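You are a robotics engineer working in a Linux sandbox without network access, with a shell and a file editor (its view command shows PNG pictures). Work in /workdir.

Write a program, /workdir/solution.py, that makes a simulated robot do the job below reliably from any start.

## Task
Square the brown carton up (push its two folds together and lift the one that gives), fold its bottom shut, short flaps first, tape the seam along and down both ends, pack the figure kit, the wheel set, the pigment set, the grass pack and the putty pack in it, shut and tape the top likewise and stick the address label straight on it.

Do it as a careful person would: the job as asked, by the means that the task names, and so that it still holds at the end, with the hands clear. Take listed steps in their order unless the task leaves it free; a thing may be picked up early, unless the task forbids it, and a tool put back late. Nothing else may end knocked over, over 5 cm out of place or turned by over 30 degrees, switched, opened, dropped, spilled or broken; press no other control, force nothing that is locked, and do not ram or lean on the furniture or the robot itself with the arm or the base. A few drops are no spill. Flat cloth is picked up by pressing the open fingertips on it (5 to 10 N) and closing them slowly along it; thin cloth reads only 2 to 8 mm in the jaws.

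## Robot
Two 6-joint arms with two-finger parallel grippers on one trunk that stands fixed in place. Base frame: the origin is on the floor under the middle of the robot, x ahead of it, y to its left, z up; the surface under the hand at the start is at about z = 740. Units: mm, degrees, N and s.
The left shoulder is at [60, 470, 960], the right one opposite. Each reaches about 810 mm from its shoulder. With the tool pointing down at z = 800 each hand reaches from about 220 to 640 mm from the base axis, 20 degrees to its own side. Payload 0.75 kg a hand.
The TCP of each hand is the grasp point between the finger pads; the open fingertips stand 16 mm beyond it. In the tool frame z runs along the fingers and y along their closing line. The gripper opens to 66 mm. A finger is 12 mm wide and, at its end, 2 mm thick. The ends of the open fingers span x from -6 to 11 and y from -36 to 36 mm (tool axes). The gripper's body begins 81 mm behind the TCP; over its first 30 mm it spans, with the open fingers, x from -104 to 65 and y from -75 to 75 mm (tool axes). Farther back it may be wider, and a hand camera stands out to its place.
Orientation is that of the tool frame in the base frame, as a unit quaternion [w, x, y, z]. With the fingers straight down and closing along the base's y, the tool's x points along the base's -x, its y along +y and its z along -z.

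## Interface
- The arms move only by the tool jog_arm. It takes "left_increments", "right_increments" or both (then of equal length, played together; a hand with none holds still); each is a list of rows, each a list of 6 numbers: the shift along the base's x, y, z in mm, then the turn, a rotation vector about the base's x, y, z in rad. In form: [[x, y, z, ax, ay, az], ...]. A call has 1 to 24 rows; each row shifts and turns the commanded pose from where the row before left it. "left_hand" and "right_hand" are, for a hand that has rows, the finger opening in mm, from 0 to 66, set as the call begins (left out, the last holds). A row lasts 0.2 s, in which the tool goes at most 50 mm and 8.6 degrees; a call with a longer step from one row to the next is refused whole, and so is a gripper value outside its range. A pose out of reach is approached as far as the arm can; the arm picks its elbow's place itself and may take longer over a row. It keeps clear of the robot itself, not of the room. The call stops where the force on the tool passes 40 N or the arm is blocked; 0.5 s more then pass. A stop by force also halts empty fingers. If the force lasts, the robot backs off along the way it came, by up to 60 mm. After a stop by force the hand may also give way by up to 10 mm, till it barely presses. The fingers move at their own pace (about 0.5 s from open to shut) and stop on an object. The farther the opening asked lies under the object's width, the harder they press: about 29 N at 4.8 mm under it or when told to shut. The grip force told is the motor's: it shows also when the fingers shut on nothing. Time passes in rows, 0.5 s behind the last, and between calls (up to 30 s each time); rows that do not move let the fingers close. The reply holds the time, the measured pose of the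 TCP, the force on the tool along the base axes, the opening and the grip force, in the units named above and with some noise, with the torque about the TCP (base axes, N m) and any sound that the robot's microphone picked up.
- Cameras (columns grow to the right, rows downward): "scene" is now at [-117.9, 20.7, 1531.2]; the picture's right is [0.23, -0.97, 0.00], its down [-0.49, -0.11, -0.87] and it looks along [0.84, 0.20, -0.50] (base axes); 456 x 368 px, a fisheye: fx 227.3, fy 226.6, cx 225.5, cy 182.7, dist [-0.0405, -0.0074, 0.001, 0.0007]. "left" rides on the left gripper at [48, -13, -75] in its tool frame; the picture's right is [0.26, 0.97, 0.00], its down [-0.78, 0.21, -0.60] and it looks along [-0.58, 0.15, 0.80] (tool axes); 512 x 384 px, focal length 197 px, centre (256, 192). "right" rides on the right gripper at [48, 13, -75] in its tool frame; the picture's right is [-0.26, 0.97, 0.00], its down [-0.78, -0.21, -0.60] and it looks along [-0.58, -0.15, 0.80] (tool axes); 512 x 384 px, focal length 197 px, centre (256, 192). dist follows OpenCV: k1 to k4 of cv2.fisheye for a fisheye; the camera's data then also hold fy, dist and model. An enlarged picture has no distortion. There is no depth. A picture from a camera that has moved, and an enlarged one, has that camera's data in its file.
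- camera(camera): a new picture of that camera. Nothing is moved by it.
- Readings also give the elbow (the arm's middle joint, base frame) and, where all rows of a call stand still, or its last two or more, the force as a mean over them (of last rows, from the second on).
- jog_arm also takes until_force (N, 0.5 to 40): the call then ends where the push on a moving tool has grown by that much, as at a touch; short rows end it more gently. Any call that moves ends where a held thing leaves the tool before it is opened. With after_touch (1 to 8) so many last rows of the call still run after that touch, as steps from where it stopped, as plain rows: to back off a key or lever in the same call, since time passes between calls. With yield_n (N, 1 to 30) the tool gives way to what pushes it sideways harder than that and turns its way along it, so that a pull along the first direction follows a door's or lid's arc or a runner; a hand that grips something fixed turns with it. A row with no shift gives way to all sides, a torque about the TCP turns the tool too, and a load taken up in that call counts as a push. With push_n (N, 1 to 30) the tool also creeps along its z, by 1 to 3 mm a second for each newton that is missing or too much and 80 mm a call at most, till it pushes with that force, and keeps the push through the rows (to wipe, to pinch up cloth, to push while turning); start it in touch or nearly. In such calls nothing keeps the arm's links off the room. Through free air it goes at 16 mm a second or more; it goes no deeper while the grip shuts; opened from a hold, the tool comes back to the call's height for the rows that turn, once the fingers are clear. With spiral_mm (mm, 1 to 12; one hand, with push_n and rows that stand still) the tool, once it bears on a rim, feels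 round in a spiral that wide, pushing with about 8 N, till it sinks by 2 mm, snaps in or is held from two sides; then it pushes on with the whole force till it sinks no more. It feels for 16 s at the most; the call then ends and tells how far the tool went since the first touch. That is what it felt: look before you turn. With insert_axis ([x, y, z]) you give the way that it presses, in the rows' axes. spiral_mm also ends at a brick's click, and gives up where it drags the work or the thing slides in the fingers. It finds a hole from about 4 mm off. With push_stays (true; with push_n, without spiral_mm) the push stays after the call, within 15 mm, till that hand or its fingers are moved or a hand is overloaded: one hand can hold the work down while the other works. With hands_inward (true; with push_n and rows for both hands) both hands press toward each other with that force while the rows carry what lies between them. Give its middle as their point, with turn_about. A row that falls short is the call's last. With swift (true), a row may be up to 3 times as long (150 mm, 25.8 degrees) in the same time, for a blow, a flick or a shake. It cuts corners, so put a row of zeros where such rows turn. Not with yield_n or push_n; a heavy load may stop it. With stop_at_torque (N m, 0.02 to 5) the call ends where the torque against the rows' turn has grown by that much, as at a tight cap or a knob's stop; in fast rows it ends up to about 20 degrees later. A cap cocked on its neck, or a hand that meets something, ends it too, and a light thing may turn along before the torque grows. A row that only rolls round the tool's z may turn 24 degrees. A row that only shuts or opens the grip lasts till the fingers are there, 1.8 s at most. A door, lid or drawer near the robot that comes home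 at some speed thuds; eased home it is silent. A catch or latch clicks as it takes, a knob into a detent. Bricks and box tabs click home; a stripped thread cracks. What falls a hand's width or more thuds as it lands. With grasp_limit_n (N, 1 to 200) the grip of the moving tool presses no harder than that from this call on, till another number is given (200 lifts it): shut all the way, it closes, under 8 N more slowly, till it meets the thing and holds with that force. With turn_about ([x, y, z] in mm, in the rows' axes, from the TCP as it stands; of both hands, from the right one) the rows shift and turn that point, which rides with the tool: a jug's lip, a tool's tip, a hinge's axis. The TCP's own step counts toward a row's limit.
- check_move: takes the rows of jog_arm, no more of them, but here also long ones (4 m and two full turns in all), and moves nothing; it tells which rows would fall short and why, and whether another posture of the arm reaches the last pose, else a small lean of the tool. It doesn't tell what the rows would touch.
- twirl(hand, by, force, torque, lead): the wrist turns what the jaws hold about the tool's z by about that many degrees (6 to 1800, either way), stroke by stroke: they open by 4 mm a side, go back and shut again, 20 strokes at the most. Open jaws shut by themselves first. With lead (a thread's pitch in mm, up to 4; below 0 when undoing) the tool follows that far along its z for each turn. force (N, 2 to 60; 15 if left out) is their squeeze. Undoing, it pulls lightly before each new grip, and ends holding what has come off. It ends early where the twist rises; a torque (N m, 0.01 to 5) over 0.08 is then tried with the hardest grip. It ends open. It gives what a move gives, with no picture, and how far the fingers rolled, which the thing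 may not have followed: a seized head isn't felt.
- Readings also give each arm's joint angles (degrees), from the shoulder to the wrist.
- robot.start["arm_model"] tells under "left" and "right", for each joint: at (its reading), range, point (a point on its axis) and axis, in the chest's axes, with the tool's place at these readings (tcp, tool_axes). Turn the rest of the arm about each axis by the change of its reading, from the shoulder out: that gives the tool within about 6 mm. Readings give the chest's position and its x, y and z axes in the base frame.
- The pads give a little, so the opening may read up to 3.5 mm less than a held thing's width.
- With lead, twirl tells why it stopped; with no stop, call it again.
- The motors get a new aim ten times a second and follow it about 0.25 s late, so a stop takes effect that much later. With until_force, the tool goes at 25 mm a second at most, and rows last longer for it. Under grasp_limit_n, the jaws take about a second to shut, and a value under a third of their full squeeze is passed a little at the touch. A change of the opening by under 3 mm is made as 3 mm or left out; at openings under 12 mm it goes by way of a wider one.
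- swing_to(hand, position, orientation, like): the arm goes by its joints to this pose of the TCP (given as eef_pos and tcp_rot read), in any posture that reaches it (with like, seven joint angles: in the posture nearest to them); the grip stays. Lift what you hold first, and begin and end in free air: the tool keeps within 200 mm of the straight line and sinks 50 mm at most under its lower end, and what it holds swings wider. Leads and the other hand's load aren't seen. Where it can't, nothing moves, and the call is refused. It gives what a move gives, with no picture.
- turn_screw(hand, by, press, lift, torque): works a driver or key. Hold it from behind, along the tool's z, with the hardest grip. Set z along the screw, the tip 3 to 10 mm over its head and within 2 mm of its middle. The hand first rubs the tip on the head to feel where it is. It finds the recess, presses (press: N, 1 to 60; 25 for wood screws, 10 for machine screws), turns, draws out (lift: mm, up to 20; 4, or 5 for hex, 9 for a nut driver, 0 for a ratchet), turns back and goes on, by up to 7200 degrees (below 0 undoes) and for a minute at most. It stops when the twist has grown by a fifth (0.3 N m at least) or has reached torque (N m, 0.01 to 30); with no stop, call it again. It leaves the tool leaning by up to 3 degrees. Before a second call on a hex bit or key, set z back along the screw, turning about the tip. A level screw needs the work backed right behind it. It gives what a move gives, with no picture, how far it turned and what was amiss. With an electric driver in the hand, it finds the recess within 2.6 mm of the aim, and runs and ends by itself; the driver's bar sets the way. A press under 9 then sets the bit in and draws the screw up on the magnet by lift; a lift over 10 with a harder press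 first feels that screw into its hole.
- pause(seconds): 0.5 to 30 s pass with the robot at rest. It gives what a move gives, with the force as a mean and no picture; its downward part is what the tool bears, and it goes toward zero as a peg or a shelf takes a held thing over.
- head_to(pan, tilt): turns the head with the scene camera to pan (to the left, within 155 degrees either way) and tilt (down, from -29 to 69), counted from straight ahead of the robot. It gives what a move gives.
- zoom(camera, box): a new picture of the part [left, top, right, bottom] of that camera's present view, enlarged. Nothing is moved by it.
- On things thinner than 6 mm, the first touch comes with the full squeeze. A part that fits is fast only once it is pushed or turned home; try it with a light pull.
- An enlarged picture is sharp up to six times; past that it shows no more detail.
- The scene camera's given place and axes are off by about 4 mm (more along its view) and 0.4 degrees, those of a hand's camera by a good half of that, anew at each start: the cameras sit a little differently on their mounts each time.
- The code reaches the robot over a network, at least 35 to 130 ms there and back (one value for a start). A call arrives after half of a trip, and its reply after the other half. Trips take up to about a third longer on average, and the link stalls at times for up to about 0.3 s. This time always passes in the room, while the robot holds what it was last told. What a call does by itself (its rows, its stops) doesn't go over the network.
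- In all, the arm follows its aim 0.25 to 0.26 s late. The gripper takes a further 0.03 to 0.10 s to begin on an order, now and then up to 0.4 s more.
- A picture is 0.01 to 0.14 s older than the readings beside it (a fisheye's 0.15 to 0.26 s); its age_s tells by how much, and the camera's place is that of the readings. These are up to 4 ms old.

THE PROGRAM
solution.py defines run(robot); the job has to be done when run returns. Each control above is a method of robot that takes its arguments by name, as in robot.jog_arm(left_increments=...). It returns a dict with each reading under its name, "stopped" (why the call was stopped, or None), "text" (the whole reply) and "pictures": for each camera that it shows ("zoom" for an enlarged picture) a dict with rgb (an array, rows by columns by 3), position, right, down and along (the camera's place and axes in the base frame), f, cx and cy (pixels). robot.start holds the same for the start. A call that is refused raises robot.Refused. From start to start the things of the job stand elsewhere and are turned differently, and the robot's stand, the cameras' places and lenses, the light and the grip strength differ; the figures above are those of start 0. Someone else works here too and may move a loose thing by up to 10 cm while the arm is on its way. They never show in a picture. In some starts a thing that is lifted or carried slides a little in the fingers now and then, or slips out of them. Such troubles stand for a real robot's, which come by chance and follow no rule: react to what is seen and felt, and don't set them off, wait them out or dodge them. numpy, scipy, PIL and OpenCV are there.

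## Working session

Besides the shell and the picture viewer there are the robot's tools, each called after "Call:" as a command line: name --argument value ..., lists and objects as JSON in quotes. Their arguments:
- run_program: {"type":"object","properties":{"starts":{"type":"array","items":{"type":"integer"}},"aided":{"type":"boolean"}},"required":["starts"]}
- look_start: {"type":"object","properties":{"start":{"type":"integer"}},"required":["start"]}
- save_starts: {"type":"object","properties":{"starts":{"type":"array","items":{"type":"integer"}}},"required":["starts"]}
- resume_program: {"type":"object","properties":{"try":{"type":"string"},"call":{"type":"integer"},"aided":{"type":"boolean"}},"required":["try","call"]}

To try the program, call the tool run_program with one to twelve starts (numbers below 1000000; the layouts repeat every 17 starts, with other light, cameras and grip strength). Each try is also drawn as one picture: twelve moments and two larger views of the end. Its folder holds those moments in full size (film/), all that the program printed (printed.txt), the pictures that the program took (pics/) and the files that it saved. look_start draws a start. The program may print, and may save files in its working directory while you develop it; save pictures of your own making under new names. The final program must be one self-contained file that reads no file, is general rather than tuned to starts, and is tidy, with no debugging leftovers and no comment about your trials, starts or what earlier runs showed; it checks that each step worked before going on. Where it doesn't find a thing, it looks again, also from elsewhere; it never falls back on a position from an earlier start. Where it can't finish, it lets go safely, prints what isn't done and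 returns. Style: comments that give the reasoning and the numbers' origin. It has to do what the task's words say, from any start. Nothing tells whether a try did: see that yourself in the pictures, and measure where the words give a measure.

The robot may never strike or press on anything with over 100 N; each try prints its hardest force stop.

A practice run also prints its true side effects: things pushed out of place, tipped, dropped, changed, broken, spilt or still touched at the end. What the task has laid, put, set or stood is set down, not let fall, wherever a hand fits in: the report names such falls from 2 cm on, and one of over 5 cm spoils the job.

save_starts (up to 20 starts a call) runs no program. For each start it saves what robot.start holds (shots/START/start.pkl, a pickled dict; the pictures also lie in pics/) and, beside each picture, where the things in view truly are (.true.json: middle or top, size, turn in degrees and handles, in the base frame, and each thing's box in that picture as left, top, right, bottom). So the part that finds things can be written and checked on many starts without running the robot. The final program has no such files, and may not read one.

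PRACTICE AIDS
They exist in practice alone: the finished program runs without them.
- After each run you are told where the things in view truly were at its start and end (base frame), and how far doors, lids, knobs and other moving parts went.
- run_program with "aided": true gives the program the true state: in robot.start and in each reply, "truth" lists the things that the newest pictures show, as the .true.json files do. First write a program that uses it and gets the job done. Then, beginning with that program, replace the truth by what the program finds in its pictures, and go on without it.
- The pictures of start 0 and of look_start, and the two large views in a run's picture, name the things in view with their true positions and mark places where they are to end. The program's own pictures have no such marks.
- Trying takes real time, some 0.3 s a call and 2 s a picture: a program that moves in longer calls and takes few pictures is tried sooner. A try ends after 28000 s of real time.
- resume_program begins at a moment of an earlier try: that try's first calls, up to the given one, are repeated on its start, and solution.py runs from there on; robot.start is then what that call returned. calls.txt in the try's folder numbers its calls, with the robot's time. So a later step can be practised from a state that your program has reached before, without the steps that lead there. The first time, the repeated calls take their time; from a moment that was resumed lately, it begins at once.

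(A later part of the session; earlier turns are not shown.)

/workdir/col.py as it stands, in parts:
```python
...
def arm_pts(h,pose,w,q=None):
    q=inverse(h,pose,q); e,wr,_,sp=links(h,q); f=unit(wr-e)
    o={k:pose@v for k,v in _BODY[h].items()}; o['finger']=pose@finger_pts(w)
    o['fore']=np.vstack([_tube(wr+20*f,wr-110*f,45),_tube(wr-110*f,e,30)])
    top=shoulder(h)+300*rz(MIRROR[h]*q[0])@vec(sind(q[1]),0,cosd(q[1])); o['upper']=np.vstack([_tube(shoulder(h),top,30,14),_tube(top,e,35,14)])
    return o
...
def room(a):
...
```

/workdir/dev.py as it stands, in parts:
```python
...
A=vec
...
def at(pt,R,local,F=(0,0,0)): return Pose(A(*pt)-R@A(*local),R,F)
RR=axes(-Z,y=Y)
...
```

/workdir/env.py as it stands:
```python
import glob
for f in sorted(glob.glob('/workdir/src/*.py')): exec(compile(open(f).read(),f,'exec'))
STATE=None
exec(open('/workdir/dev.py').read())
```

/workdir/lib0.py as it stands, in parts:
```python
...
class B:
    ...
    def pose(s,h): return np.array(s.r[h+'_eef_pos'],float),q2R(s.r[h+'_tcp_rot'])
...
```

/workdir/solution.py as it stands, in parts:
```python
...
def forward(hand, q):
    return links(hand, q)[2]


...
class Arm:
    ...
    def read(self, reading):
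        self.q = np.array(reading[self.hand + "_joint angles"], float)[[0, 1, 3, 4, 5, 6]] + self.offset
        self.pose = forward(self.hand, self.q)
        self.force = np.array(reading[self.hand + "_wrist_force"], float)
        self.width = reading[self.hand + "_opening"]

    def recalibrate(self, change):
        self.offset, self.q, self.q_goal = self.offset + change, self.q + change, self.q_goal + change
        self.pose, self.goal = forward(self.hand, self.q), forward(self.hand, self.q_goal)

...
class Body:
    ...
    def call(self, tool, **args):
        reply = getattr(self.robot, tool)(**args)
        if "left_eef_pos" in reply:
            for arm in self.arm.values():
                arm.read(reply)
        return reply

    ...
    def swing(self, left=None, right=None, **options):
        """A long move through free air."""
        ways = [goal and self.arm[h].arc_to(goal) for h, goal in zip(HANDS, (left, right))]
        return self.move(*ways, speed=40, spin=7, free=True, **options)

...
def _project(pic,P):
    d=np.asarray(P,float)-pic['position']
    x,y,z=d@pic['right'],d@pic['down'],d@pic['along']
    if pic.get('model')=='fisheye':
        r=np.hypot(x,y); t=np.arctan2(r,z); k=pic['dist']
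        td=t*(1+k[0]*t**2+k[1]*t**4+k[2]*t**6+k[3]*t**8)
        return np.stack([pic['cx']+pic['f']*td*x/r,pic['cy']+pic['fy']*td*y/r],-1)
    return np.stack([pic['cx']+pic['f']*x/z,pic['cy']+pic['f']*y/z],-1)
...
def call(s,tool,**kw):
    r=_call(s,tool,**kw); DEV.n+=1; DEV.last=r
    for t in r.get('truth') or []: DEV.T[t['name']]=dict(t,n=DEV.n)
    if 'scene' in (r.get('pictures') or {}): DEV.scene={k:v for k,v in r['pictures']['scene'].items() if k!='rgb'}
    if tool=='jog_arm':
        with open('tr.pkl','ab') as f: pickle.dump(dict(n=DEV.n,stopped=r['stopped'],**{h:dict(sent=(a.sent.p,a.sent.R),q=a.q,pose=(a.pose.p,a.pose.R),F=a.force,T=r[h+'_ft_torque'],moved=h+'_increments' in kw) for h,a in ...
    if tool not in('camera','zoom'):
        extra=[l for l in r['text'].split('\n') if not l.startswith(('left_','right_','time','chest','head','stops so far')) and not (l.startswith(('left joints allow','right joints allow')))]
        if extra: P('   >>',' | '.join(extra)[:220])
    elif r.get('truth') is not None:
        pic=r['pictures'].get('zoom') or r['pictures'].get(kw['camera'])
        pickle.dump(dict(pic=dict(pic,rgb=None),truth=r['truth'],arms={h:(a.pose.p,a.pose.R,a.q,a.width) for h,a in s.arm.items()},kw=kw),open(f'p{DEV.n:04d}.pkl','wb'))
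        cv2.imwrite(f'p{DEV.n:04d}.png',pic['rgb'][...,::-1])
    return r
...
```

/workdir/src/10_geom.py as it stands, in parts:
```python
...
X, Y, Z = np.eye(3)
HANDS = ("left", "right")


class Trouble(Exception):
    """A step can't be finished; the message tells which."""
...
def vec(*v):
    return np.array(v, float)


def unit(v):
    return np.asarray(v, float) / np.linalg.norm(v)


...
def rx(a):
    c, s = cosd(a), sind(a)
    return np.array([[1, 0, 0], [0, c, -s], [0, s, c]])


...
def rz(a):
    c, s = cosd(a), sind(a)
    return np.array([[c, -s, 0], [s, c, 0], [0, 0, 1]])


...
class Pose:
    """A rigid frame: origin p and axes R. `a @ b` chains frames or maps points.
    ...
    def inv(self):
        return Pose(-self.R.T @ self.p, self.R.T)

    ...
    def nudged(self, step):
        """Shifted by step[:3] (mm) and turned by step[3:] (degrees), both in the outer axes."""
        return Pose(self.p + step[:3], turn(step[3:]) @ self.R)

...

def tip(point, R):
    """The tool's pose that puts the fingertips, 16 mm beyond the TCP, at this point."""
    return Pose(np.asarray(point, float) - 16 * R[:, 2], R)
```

```bash
cd /workdir
cat > src/30_eye.py <<'E'
# ---------------------------------------------------------------- the scene camera

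HEAD = {"pan": 0, "tilt": 58}       # the fisheye then covers all the work, so the head never moves again
# Joint angles that put the open fingertips before the bare table in varied postures, 80 mm or more above it.
SHOW_FINGERS = [(43, 11, 98, 12, 70, 68), (28, 12, 114, 9, 52, 81), (-1, -30, 144, 24, 63, 57),
                (26, -29, 136, 0, 69, 85), (23, -18, 152, 14, 40, 89), (17, 30, 101, 49, 65, 72),
                (35, 6, 125, 79, 44, 54), (-12, -5, 146, 47, 53, -15)]
# How far each arm's joint readings (degrees) and the camera's mount (mm, degrees) are commonly off.
USUAL_ERROR = vec(*[1, 0.25, 0.25, 1.5, 2, 2] * 2, 3, 3, 5, 0.4, 0.4, 0.4)


def camera_frame(picture):
    return Pose(picture["position"], np.column_stack([picture[k] for k in ("right", "down", "along")]))


class View:
    """An enlarged picture with its pinhole camera."""

    def __init__(self, picture, mount):
        self.rgb, self.f, self.centre = picture["rgb"], picture["f"], vec(picture["cx"], picture["cy"])
        self.told = camera_frame(picture)
        self.camera = self.told @ mount

    def pixels(self, points):
        d = self.camera.inv() @ points
        return self.centre + self.f * d[..., :2] / d[..., 2:]

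    def at_height(self, pixels, z):
        d = (np.asarray(pixels, float) - self.centre) / self.f
        d = np.concatenate([d, np.ones_like(d[..., :1])], -1) @ self.camera.R.T
        return self.camera.p + d * (z - self.camera.p[2]) / d[..., 2:]

    def scale(self, point):
        """Pixels a millimetre at this point."""
        return self.f / (self.camera.inv() @ point)[2]


def finger(width, side, length):
    """The corners of a finger's last `length` mm in the tool's frame; the slopes are those in the pictures."""
    return np.array([(x, side * (width / 2 + y), 15.3 - d) for d in (0, length)
                     for x in (-1.8 - 0.344 * d, 8.2 + 0.194 * d) for y in (0.087 * d, 1.5 + 0.404 * d)])


def find_fingertip(view, tool, width, side, reach):
    """Matches a dark finger's outline within `reach` mm of its expected place; gives the tip's pixel and a score."""
    corners = view.pixels(tool @ finger(width, side, 24))
    end, scale = corners[:4].mean(0), view.scale(tool.p)
    grey = np.log(cv2.GaussianBlur(view.rgb.max(2).astype(np.float32), (0, 0), 0.7) + 8)
    dark = np.percentile(grey, 3)
    grey = np.clip(grey, dark + 0.45, dark + 1.1)       # all backgrounds look alike, and all parts of the hand
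    r, (u, v) = int(30 * scale), np.round(end).astype(int)
    outline = (view.pixels(tool @ finger(width, side, 40)) - (u, v) + r + 0.5) * 8 - 0.5
    shape = cv2.fillConvexPoly(np.zeros((16 * r + 8,) * 2, np.uint8),
                               cv2.convexHull(np.round(outline).astype(np.int32)), 255)
    shape = cv2.resize(shape, (2 * r + 1,) * 2, interpolation=cv2.INTER_AREA) / np.float32(255)
    near = np.hypot(*np.mgrid[-r:r + 1, -r:r + 1]) < 0.8 * np.linalg.norm(corners[4:].mean(0) - end)
    kernel = (cv2.GaussianBlur(shape, (0, 0), 1.5 * scale) - shape) * near
    kernel /= np.where(kernel > 0, kernel[kernel > 0].sum(), -kernel[kernel < 0].sum())
    score = cv2.filter2D(grey, -1, kernel)
    rows, columns = np.indices(score.shape)
    window = np.hypot(columns - u, rows - v)[1:-1, 1:-1] < reach * scale
    j, i = np.add(np.unravel_index(np.argmax(score[1:-1, 1:-1] * window), window.shape), 1)
    return end + (i - u + peak(*score[j, i - 1:i + 2]), j - v + peak(*score[j - 1:j + 2, i])), score[j, i]


def peak(before, at, after):
    """Where between three samples their parabola has its top."""
    return np.clip(0.5 * (before - after) / (before - 2 * at + after - 1e-9), -1, 1)


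class Eye:
    def __init__(self, body):
        self.body, self.mount = body, Pose()
        body.call("head_to", **HEAD)
        self.lens = dict(body.call("camera", camera="scene")["pictures"]["scene"], rgb=None)

    def picture(self, point, span):
        """An enlarged picture, about `span` mm wide at the point in its middle."""
        lens = self.lens
        d = camera_frame(lens).inv() @ point
        angle = np.arctan2(np.hypot(*d[:2]), d[2])
        angle *= 1 + sum(k * angle ** (2 * n) for n, k in enumerate(lens["dist"], 1))
        middle = vec(lens["cx"], lens["cy"]) + vec(lens["f"], lens["fy"]) * angle * unit(d[:2])
        size = int(span * lens["f"] / np.linalg.norm(d))
        u, v = map(int, np.clip(middle - size / 2, 0, vec(456, 368) - size))
        return self.body.call("zoom", camera="scene", box=[u, v, u + size, v + size])["pictures"]["zoom"]

    def view(self, point, span):
        return View(self.picture(point, span), self.mount)

    def calibrate(self):
        """Finds what the joint readings and the camera's mount are off by, from the fingertips in the pictures.

        Both errors stay the same through a start; with them known, hands and camera agree within a millimetre.
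        """
        shots = []
        for q in SHOW_FINGERS:
            self.body.swing(*[forward(hand, q) for hand in HANDS], grip=dict.fromkeys(HANDS, 66))
            shots += [(hand, arm.q, arm.width, self.picture(arm.pose.p, 200)) for hand, arm in self.body.arm.items()]

        def model(errors, hand, q, picture):
            offsets = errors[:12].reshape(2, 6)[HANDS.index(hand)]
            return View(picture, Pose().nudged(errors[12:])), forward(hand, q + offsets)

        def misses(errors):
            rest = [errors / USUAL_ERROR / 2]
            for (hand, q, width, picture), side, pixel in tips:
                view, tool = model(errors, hand, q, picture)
                rest.append((view.pixels(tool @ finger(width, side, 0))[:4].mean(0) - pixel) / view.scale(tool.p))
            return np.concatenate(rest)

        errors = np.zeros(18)
        for reach in (28, 8, 4):
            tips = []
            for shot in shots:
                hand, q, width, picture = shot
                for side in (1, -1):
                    pixel, score = find_fingertip(*model(errors, hand, q, picture), width, side, reach)
                    if score > 0.4:     # a whole tip before the table scores 0.45 to 0.6
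                        tips.append((shot, side, pixel))
            errors = least_squares(misses, errors, loss="soft_l1").x
        self.fit = len(tips), np.abs(misses(errors)[18:]).mean()
        if len(tips) < 18 or np.abs(misses(errors)[18:]).mean() > 1.0:
            raise Trouble("the fingertips can't be made out in the pictures")
        self.mount = Pose().nudged(errors[12:])
        for arm, offsets in zip(self.body.arm.values(), errors[:12].reshape(2, 6)):
            arm.recalibrate(offsets)
E
python3 - <<'E'
s=open('/workdir/src/10_geom.py').read()
if 'TABLE' not in s:
    s=s.replace('HANDS = ("left", "right")\n','HANDS = ("left", "right")\nTABLE = 740.0\n')
    s=s.replace('''def tip(point, R):''','''def place(point, R, part, force=(0, 0, 0)):
    """The tool's pose that brings `part`, a point in its own frame, to this point."""
    return Pose(np.asarray(point, float) - R @ part, R, force)


def tip(point, R):''')
open('/workdir/src/10_geom.py','w').write(s)
E
for r in 056 058 059; do echo "=== $r"; awk '/^STATE=/{f=1;next} f' runs/${r}_start0/solution.py | cut -c1-260; done; echo; awk '/^STATE=/{f=1;next} f' runs/055_start0/solution.py | cut -c1-260
```

```text
=== 056
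def run(robot):
    b=begin(robot); L,R=b.arm['left'],b.arm['right']; DEV.verbose=False
    C=Pose((349,-39,0),rz(-5)); TP=A(2.5,0,16)
    rel=R.pose.inv()@true_gun(b)
    def gun(y,z,lean,F=(0,0,0),side=0):
        Rg=rx(lean)@ry(side)@axes(X,x=-Z)
        return (C@Pose(A(0,y,z)-Rg@A(142,-52,0),Rg)@rel.inv()).pushing(C.R@A(*F))
    def st(size=0):
        G=true_gun(b); P('      in carton',C.inv()@(G@A(142,-52,0))); show(b,'right')
        if size: look(b,C@A(0,-90,900),size)
    RL=rx(-45)@rz(90)@RR
    def hold(y,z,F=0,x=0): return (C@at((x,y,z),RL,TP)).pushing(-F*Z)
    b.move(right=[gun(155,990,48),gun(0,1000,42)],speed=20,spin=4,free=True)
    b.swing(left=hold(200,1000),grip={'left':50}); b.move(left=[hold(90,975)],free=True)
    b.move(left=[hold(90,950),hold(90,915,8),hold(90,911,15)],speed=5); allq(b,'held'); show(b,'left')
    if type(robot).__name__!='Fake': C=true_carton(b)
    b.move(right=[gun(20,935,38)],speed=10,free=True); rel=R.pose.inv()@true_gun(b); ck(b,'a')
    b.move(right=[gun(20,919,38,(0,0,-3)),gun(20,919,38,(0,0,-12))],speed=5); st()
    b.move(right=[gun(-105,919,38,(0,-1,-12))],speed=5); st(110)
    b.move(right=[gun(-110,928,42),gun(-135,925,55),gun(-138,892,61)],speed=6,spin=3,free=True); st(); ck(b,'b')
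    b.move(right=[gun(-124,892,61,(0,0,0)),gun(-124,892,61,(0,6,0))],speed=3); st(110)
    for z in (875,858,840,825):
        b.move(right=[gun(-124,z,61,(0,6,0))],speed=3); st(); 
    look(b,C@A(0,-90,900),110); allq(b); ck(b,'c')
=== 058
def run(robot):
    b=begin(robot); L,R=b.arm['left'],b.arm['right']; DEV.verbose=False
    C=Pose((349,-46,0),rz(-4)); TP=A(2.5,0,16)
    rel=R.pose.inv()@true_gun(b)
    piv=A(-93.4,-17.5,0); rel=rel@Pose(piv)@Pose(R=rz(-6))@Pose(-piv); P(rel@A(142,-52,0))
    def gun(y,z,lean,F=(0,0,0),side=0,x=5):
        Rg=rx(lean)@ry(side)@axes(X,x=-Z)
        return (C@Pose(A(x,y,z)-Rg@A(142,-52,0),Rg)@rel.inv()).pushing(C.R@A(*F))
    def st(size=0):
        G=true_gun(b); P('      in carton',C.inv()@(G@A(142,-52,0))); show(b,'right')
        if size: look(b,C@A(0,-90,900),size)
    b.move(right=[gun(-145,875,62)],speed=6,spin=3,free=True); st()
    for F in (3,7,11,15):
        b.move(right=[gun(-126,875,63,(0,F,0))],speed=3); st()
    look(b,C@A(0,-110,890),45)
    for z in (895,855):
        b.move(right=[gun(-126,z,63,(0,13,0))],speed=3); st(); 
    look(b,C@A(0,-110,890),45); allq(b); ck(b,'a')
=== 059
def put_back(b,G):
    R=b.arm['right']; p=G@A(-95,-17,0); Rt=axes(-Z,y=G.R[:,1])
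    b.move(right=Pose(p+A(140,0,300),Rt),speed=20,spin=4,free=True); rel=R.pose.inv()@true_gun(b)
    foot=A(150,-52,-27); f=rel@foot; r=np.hypot(f[0],f[2]); a0=np.degrees(np.arctan2(f[2],-f[0])); P('foot',f,r,a0)
    F0=G@foot
    def way(a,dz=0): return Pose(F0+dz*Z-Rt@A(-r*cosd(a),f[1],r*sind(a)),Rt)
    b.move(right=way(a0,15),speed=15,free=True)
    b.move(right=[way(a0,2)]+[way(a,-1) for a in np.arange(a0-4,10,-8)],speed=10)
    b.move(right=[way(9,-1)],speed=5); true_gun(b)
    b.grip('right',50); b.move(right=R.goal+A(0,0,100))
def run(robot):
    b=begin(robot); L,R=b.arm['left'],b.arm['right']; DEV.verbose=False
    C=Pose((351,-43,0),rz(-4)); TP=A(2.5,0,16)
    rel=R.pose.inv()@true_gun(b)
    def gun(y,z,lean,F=(0,0,0),side=0,x=-10):
        Rg=rx(lean)@ry(side)@axes(X,x=-Z)
        return (C@Pose(A(x,y,z)-Rg@A(142,-52,0),Rg)@rel.inv()).pushing(C.R@A(*F))
    def st(size=0):
        G=true_gun(b); P('      in carton',C.inv()@(G@A(142,-52,0))); show(b,'right')
    for lean in (61,55,49,43):
        b.move(right=[gun(-129,838,lean,(0,6,0))],speed=5,spin=2); st()
    b.move(right=[gun(-160,850,43),gun(-190,900,35)],speed=10)
    b.move(left=L.goal.pushing(0*Z)+A(0,20,60),speed=10)
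    put_back(b,Pose((394,-433,769),rz(-10)))
    b.swing(right=at(C@A(0,-230,880),rx(45)@rz(90)@RR,TP),grip={'right':66}); hlook(b,'right'); allq(b); look(b,A(350,-200,800),200); ck(b,'a')

def run(robot):
    b=begin(robot); L,R=b.arm['left'],b.arm['right']; DEV.verbose=False
    C0=Pose((338,-142,0),rz(-5)); C=Pose((352,-42,0),rz(-8)); TP=A(2.5,0,16)
    t=DEV.T['red tape gun']; G=Pose(t['centre'],rz(t['yaw'])); p=G@A(-95,-17,0); Rt=axes(-Z,y=G.R[:,1])
    b.move(left=L.goal+A(0,20,60),right=R.goal+A(0,-50,60))
    RP=rx(45)@rz(-90)@RR
    b.swing(left=Pose((300,300,1000),RR),right=C0@at((0,-180,980),RP,TP),grip={'left':0,'right':66})
    b.move(right=C0@at((0,-135,840),RP,TP),free=True)
    b.move(right=[C0@at((0,-114,840),RP,TP),C@at((0,-113,840),RP,TP),C@at((0,-150,860),RP,TP)],speed=8)
    if type(robot).__name__!='Fake': C=true_carton(b)
    b.swing(right=Pose(p+200*Z,Rt),grip={'right':50})
    b.move(right=Pose(p+40*Z,Rt),free=True); b.move(right=Pose(p+8*Z,Rt),speed=10); b.grip('right',0,rows=5)
    b.move(right=[Pose(p+A(20,0,120),Rt),Pose(p+A(80,0,220),Rt),Pose(p+A(100,30,320),Rt)],speed=15)
    b.move(right=Pose(A(370,-370,1090),rx(15)@ry(26)@RR),spin=4,free=True); rel=R.pose.inv()@true_gun(b)
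    def gun(y,z,lean,F=(0,0,0),side=0):
        Rg=rx(lean)@ry(side)@axes(X,x=-Z)
        return (C@Pose(A(0,y,z)-Rg@A(142,-52,0),Rg)@rel.inv()).pushing(C.R@A(*F))
    def st(size=80):
        G=true_gun(b); P('      in carton',C.inv()@(G@A(142,-52,0))); show(b,'right'); look(b,C@A(0,80,900),size)
    def hold(x,y,z,F=0,tilt=52): return (C@at((x,y,z),ry(-tilt)@rz(-90)@RR,A(2.5,0,16))).pushing(-F*Z)
    b.move(right=[gun(-190,980,25,side=-10),gun(-100,1000,35,side=-5),gun(100,990,48),gun(155,980,48),gun(155,860,35)],speed=20,spin=4,free=True); rel=R.pose.inv()@true_gun(b); ck(b,'a')
    b.swing(left=hold(-140,100,1060)); b.move(left=[hold(-100,-60,1010),hold(30,-60,975)],free=True); show(b,'left')
    b.move(left=[hold(30,-60,945),hold(14,-60,915,8),hold(12,-60,909,15)],speed=5); allq(b,'held'); show(b,'left')
    st(130); ck(b,'b')
    for y,F in ((130,0),(124,0),(124,1.5),(124,3),(124,4.5),(124,6)):
        b.move(right=[gun(y,857,35,(0,-F,0))],speed=5); st()
    ck(b,'c')
```

```bash
cd /workdir; cat > t.py <<'E'
exec(open('env.py').read()); exec(open('col.py').read())
C=Pose((330,-60,0),rz(-3)); TP=A(2.5,0,16)
T=C@at((-128.2,-.7,846),rx(-35)@rz(30)@RR,TP)
a=arm_pts('left',T,0); print(room(a))
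for k,p in a.items():
    d=np.hypot(np.maximum(p[:,0]-176,0),np.maximum(p[:,2]-833,0)); print(k,p[d.argmin()],d.min())
E
python3 t.py; grep -h "robot's body" runs/*/log.txt | cut -c1-150 | head; cat runs/065_start0/calls.txt | tail -3 | cut -c1-200
```

```text
(25, 'finger', 'baseplate')
plate [189.4  54.5 873.2] 42.32600614012975
cube [172.6 -22.3 926.2] 93.23437315224487
d405 [245.8  40.9 901.3] 97.64233041201803
wrist [202.8  34.5 919.6] 90.67991182262543
finger [196.8 -54.7 846.7] 24.912325760838122
fore [201.5  78.7 974.5] 143.7884558619916
upper [ 69.5 444.8 946.7] 113.68771462471273
278    >> left hand out of reach, approached as far as the arm can: row 6 (row 6: the arm would meet the robot's body; short by 4.0 mm and 0.0 degrees
284 523.5 s pause
285 523.6 s zoom
286 523.8 s zoom
```

```bash
cd /workdir && ls && ls src runs | head -100
```

```text
L
S
cal.py
cal2.py
col.py
dev.py
e0.py
e1.py
e2.py
e3.py
env.py
lib0.py
lib1.py
mk.py
mos.py
pics
runs
shots
solution.py
src
start0
t.py
v
vw.py
runs:
002_start1
003_start0
004_start0
005_start0
006_start0
007_start0
008_start0
009_start1
009_start3
010_start0
011_start0
012_start0
013_start0
014_start0
015_start0
016_start0
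017_start0
018_start0
019_start0
020_start0
021_start0
022_start0
023_start0
024_start0
025_start0
026_start0
027_start0
027_start1
027_start2
027_start3
027_start4
027_start5
027_start6
027_start7
027_start8
028_start10
028_start11
028_start12
028_start13
028_start14
028_start15
028_start16
028_start9
029_start0
030_start0
031_start0
032_start0
033_start0
034_start0
035_start0
036_start0
037_start0
038_start0
039_start0
040_start0
041_start0
042_start0
043_start0
044_start0
045_start0
046_start0
047_start0
048_start0
049_start0
050_start0
051_start0
052_start0
053_start0
054_start0
055_start0
056_start0
057_start0
058_start0
059_start0
060_start0
061_start0
061_start1
061_start2
062_start0
063_start0
064_start0
065_start0
066_start0

src:
10_geom.py
20_arm.py
30_eye.py
```

```bash
cd /workdir && cat src/10_geom.py src/20_arm.py
```

```text
import cv2
import numpy as np
from scipy import ndimage
from scipy.optimize import least_squares
from scipy.spatial.transform import Rotation

X, Y, Z = np.eye(3)
HANDS = ("left", "right")
TABLE = 740.0


class Trouble(Exception):
    """A step can't be finished; the message tells which."""


# ---------------------------------------------------------------- geometry

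def vec(*v):
    return np.array(v, float)


def unit(v):
    return np.asarray(v, float) / np.linalg.norm(v)


def sind(a):
    return np.sin(np.radians(a))


def cosd(a):
    return np.cos(np.radians(a))


def wrap(a, period=360.0):
    return (a + period / 2) % period - period / 2


def heading(v):
    return np.degrees(np.arctan2(v[1], v[0]))


def rx(a):
    c, s = cosd(a), sind(a)
    return np.array([[1, 0, 0], [0, c, -s], [0, s, c]])


def ry(a):
    c, s = cosd(a), sind(a)
    return np.array([[c, 0, s], [0, 1, 0], [-s, 0, c]])


def rz(a):
    c, s = cosd(a), sind(a)
    return np.array([[c, -s, 0], [s, c, 0], [0, 0, 1]])


def turn(rotvec):
    """The rotation matrix of a rotation vector in degrees."""
    return cv2.Rodrigues(np.radians(np.asarray(rotvec, float)))[0]


def turn_of(R):
    return np.degrees(Rotation.from_matrix(R).as_rotvec())


def axes(z, x=None, y=None):
    """The frame with this z whose x (or y) lies nearest to the one given."""
    z = unit(z)
    x = np.cross(y, z) if x is None else np.asarray(x, float)
    x = unit(x - z * (x @ z))
    return np.column_stack([x, np.cross(z, x), z])


class Pose:
    """A rigid frame: origin p and axes R. `a @ b` chains frames or maps points.

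    As a way point of a tool it also tells with what force (N) the fingertips push there.
    """

    def __init__(self, p=(0, 0, 0), R=np.eye(3), force=(0, 0, 0)):
        self.p, self.R, self.force = np.array(p, float), np.array(R, float), np.array(force, float)

    def __matmul__(self, other):
        if isinstance(other, Pose):
            return Pose(self.p + self.R @ other.p, self.R @ other.R)
        return np.asarray(other, float) @ self.R.T + self.p

    def __add__(self, shift):
        return Pose(self.p + shift, self.R, self.force)

    def pushing(self, force):
        return Pose(self.p, self.R, force)

    def inv(self):
        return Pose(-self.R.T @ self.p, self.R.T)

    def toward(self, other, t):
        return self.nudged(t * self.step_to(other)).pushing(self.force + t * (other.force - self.force))

    def nudged(self, step):
        """Shifted by step[:3] (mm) and turned by step[3:] (degrees), both in the outer axes."""
        return Pose(self.p + step[:3], turn(step[3:]) @ self.R)

    def step_to(self, other):
        return np.r_[other.p - self.p, turn_of(other.R @ self.R.T)]


def place(point, R, part, force=(0, 0, 0)):
    """The tool's pose that brings `part`, a point in its own frame, to this point."""
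    return Pose(np.asarray(point, float) - R @ part, R, force)


def tip(point, R):
    """The tool's pose that puts the fingertips, 16 mm beyond the TCP, at this point."""
    return Pose(np.asarray(point, float) - 16 * R[:, 2], R)
# ---------------------------------------------------------------- the arms

# Link lengths, the upper arm's bend and the joint ranges follow from robot.start["arm_model"].
UPPER_ARM, FOREARM, WRIST, BEND = 305.9, 300.0, 200.0, 11.3
Q_MIN, Q_MAX = vec(-175, -104, 2, -175, -105, -175), vec(175, 70, 178, 175, 126, 175)
MIRROR = {"left": -1, "right": 1}
TOOL_AT_ZERO = np.column_stack([-Z, Y, X])
# By so many degrees a soft joint trails its command (friction) and sags per 300 mm of lever.
FRICTION = vec(0.20, 0.52, 0.45, 0.23, 0.25, 0.18)
SAG = vec(0, 0.58, 0.45, 1.05, 0.3, 0)
STIFFNESS = vec(1200, 6700, 5700, 1600, 3500, 300)      # N mm a degree


def shoulder(hand):
    return vec(60, -470 * MIRROR[hand], 960)


def links(hand, q):
    """Elbow, wrist, the tool's pose and the six joints' axes at the joint angles q."""
    m = MIRROR[hand]
    base = rz(m * q[0])
    elbow = shoulder(hand) + UPPER_ARM * base @ vec(sind(q[1] + BEND), 0, cosd(q[1] + BEND))
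    fore = base @ ry(q[1] + q[2] - 90) @ rx(m * q[3])
    wrist = elbow + FOREARM * fore[:, 0]
    R = fore @ ry(q[4]) @ rx(m * q[5]) @ TOOL_AT_ZERO
    spin = np.array([m * Z, base[:, 1], base[:, 1], m * fore[:, 0], fore[:, 1], m * R[:, 2]])
    return elbow, wrist, Pose(wrist + WRIST * R[:, 2], R), spin


def forward(hand, q):
    return links(hand, q)[2]


def torques(hand, q, force, beyond_wrist=WRIST + 16):
    """The joints' torques (N mm) that make a point on the tool's axis push with this force."""
    elbow, wrist, tool, spin = links(hand, q)
    pivots = np.array([shoulder(hand)] * 2 + [elbow] + [wrist] * 3)
    return np.cross(spin, wrist + beyond_wrist * tool.R[:, 2] - pivots) @ force


def gravity_levers(hand, q):
    """How far the hand's weight, 134 mm beyond the wrist, turns each joint, per 300 mm."""
    return torques(hand, q, -Z, 134) / 300


def inverse(hand, pose, near=None):
    """Joint angles for a tool pose: of the wrist's two postures the one nearer to `near`."""
    m = MIRROR[hand]
    d = pose.p - WRIST * pose.R[:, 2] - shoulder(hand)
    reach = np.linalg.norm(d)
    if not 100 < reach < UPPER_ARM + FOREARM - 2:
        return None
    rise = np.degrees(np.arcsin(d[2] / reach))
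    lift, drop = (np.degrees(np.arccos((a * a + reach * reach - b * b) / (2 * a * reach)))
                  for a, b in ((UPPER_ARM, FOREARM), (FOREARM, UPPER_ARM)))
    lean, pitch = 90 - rise - lift - BEND, drop - rise
    M = (rz(heading(d)) @ ry(pitch)).T @ pose.R @ TOOL_AT_ZERO.T
    bend = np.degrees(np.arccos(np.clip(M[0, 0], -1, 1)))
    roll, spin = heading([-M[2, 0], M[1, 0]]), heading([M[0, 2], M[0, 1]])
    both = [vec(m * heading(d), lean, pitch + 90 - lean, m * wrap(roll + k), s * bend, m * wrap(spin + k))
            for k, s in ((0, 1), (180, -1))]
    return both[0] if near is None else min(both, key=lambda q: np.abs(q - near).sum())


def slack(q):
    """Degrees to the nearest joint limit; below zero the pose is out of reach."""
    return -90.0 if q is None else min((q - Q_MIN).min(), (Q_MAX - q).min())


class Arm:
    """Turns wanted tool poses into commands that lead the soft joints by their lag."""

    def __init__(self, hand, reading):
        self.hand = hand
        self.offset = np.zeros(6)   # true joint angles less the ones read
        self.trim = np.zeros(6)     # what is left of the lag, learnt in free air
        self.read(reading)
        self.restart()

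    def restart(self):
        """At the start and after a stop the robot's command is the one that holds the tool where it is."""
        self.drag = np.zeros(6)     # the way each joint last moved, -1 to 1
        self.q_goal = self.q
        self.sent = self.command(self.pose)
        self.drag[:] = 0

    def read(self, reading):
        self.q = np.array(reading[self.hand + "_joint angles"], float)[[0, 1, 3, 4, 5, 6]] + self.offset
        self.pose = forward(self.hand, self.q)
        self.force = np.array(reading[self.hand + "_wrist_force"], float)
        self.width = reading[self.hand + "_opening"]

    def recalibrate(self, change):
        self.offset, self.q, self.q_goal = self.offset + change, self.q + change, self.q_goal + change
        self.pose, self.goal = forward(self.hand, self.q), forward(self.hand, self.q_goal)

    def command(self, goal):
        q = inverse(self.hand, goal, self.q_goal)
        if slack(q) < 1.5:
            raise Trouble(f"the {self.hand} hand can't reach {np.round(goal.p)} {q}")
        self.drag = np.clip(self.drag + (q - self.q_goal) / 0.15, -1, 1)
        self.goal, self.q_goal = goal, q
        led = q - self.offset + FRICTION * self.drag - SAG * gravity_levers(self.hand, q)
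        led += torques(self.hand, q, goal.force) / STIFFNESS
        return forward(self.hand, led).nudged(self.trim)

    def held_back(self):
        """The step by which the tool is off its goal: in free air about nothing."""
        return self.goal.step_to(self.pose)

    def arc_to(self, goal, steps=10):
        """Way points that turn the joints evenly, which keeps the wrist off its limits."""
        q = inverse(self.hand, goal)
        if slack(q) < 1.5:
            raise Trouble(f"the {self.hand} hand can't reach {np.round(goal.p)} {q}")
        return [forward(self.hand, self.q_goal + t * (q - self.q_goal)) for t in np.linspace(0, 1, steps + 1)[1:]]


class Body:
    """The robot's two arms, moved singly or together along way points."""

    def __init__(self, robot):
        self.robot = robot
        self.arm = {hand: Arm(hand, robot.start) for hand in HANDS}

    def call(self, tool, **args):
        reply = getattr(self.robot, tool)(**args)
        if "left_eef_pos" in reply:
            for arm in self.arm.values():
                arm.read(reply)
        return reply

    def move(self, left=None, right=None, speed=30, spin=6, free=False, grip=None, **options):
        """Follows the way points at `speed` mm and `spin` degrees a row; tells whether it got there.

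        With `free` nothing is touched at the end, so what lag is left there corrects later moves.
        """
        ways = {h: w if isinstance(w, list) else [w] for h, w in zip(HANDS, (left, right)) if w is not None}
        poses = {h: [] for h in ways}
        for i in range(max(map(len, ways.values()))):
            legs = {h: (poses[h][-1] if i else self.arm[h].goal, w[min(i, len(w) - 1)]) for h, w in ways.items()}
            steps = [a.step_to(b) for a, b in legs.values()]
            n = max(max(np.linalg.norm(s[:3]) / speed, np.linalg.norm(s[3:]) / spin, 0.5) for s in steps)
            n = int(np.ceil(max(n, *(np.linalg.norm(b.force - a.force) / 3 for a, b in legs.values())) - 1e-6))
            for h, (a, b) in legs.items():
                poses[h] += [a.toward(b, k / n) for k in range(1, n + 1)]
        for first in range(0, len(poses[h]), 24):
            args = {h + "_hand": o for h, o in (grip or {}).items()}
            for h in ways:
                arm, rows = self.arm[h], []
                for goal in poses[h][first:first + 24]:
                    step = arm.sent.step_to(arm.command(goal))
                    step[:3] *= min(1, 49.5 / (np.linalg.norm(step[:3]) + 1e-9))
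                    step[3:] *= min(1, 8.5 / (np.linalg.norm(step[3:]) + 1e-9))
                    arm.sent = arm.sent.nudged(step)
                    rows.append([*step[:3], *np.radians(step[3:])])
                args[h + "_increments"] = rows
            reply = self.call("jog_arm", **args, **options)
            if reply["stopped"] or "out of reach" in reply["text"]:
                for h in ways:
                    self.arm[h].restart()
                return False
        if free:
            for h in ways:
                self.arm[h].trim -= 0.5 * self.arm[h].held_back()
        return True

    def swing(self, left=None, right=None, **options):
        """A long move through free air."""
        ways = [goal and self.arm[h].arc_to(goal) for h, goal in zip(HANDS, (left, right))]
        return self.move(*ways, speed=40, spin=7, free=True, **options)

    def grip(self, hand, opening, rows=3, **options):
        self.call("jog_arm", **{hand + "_increments": [[0] * 6] * rows, hand + "_hand": opening}, **options)
        return self.arm[hand].width
```

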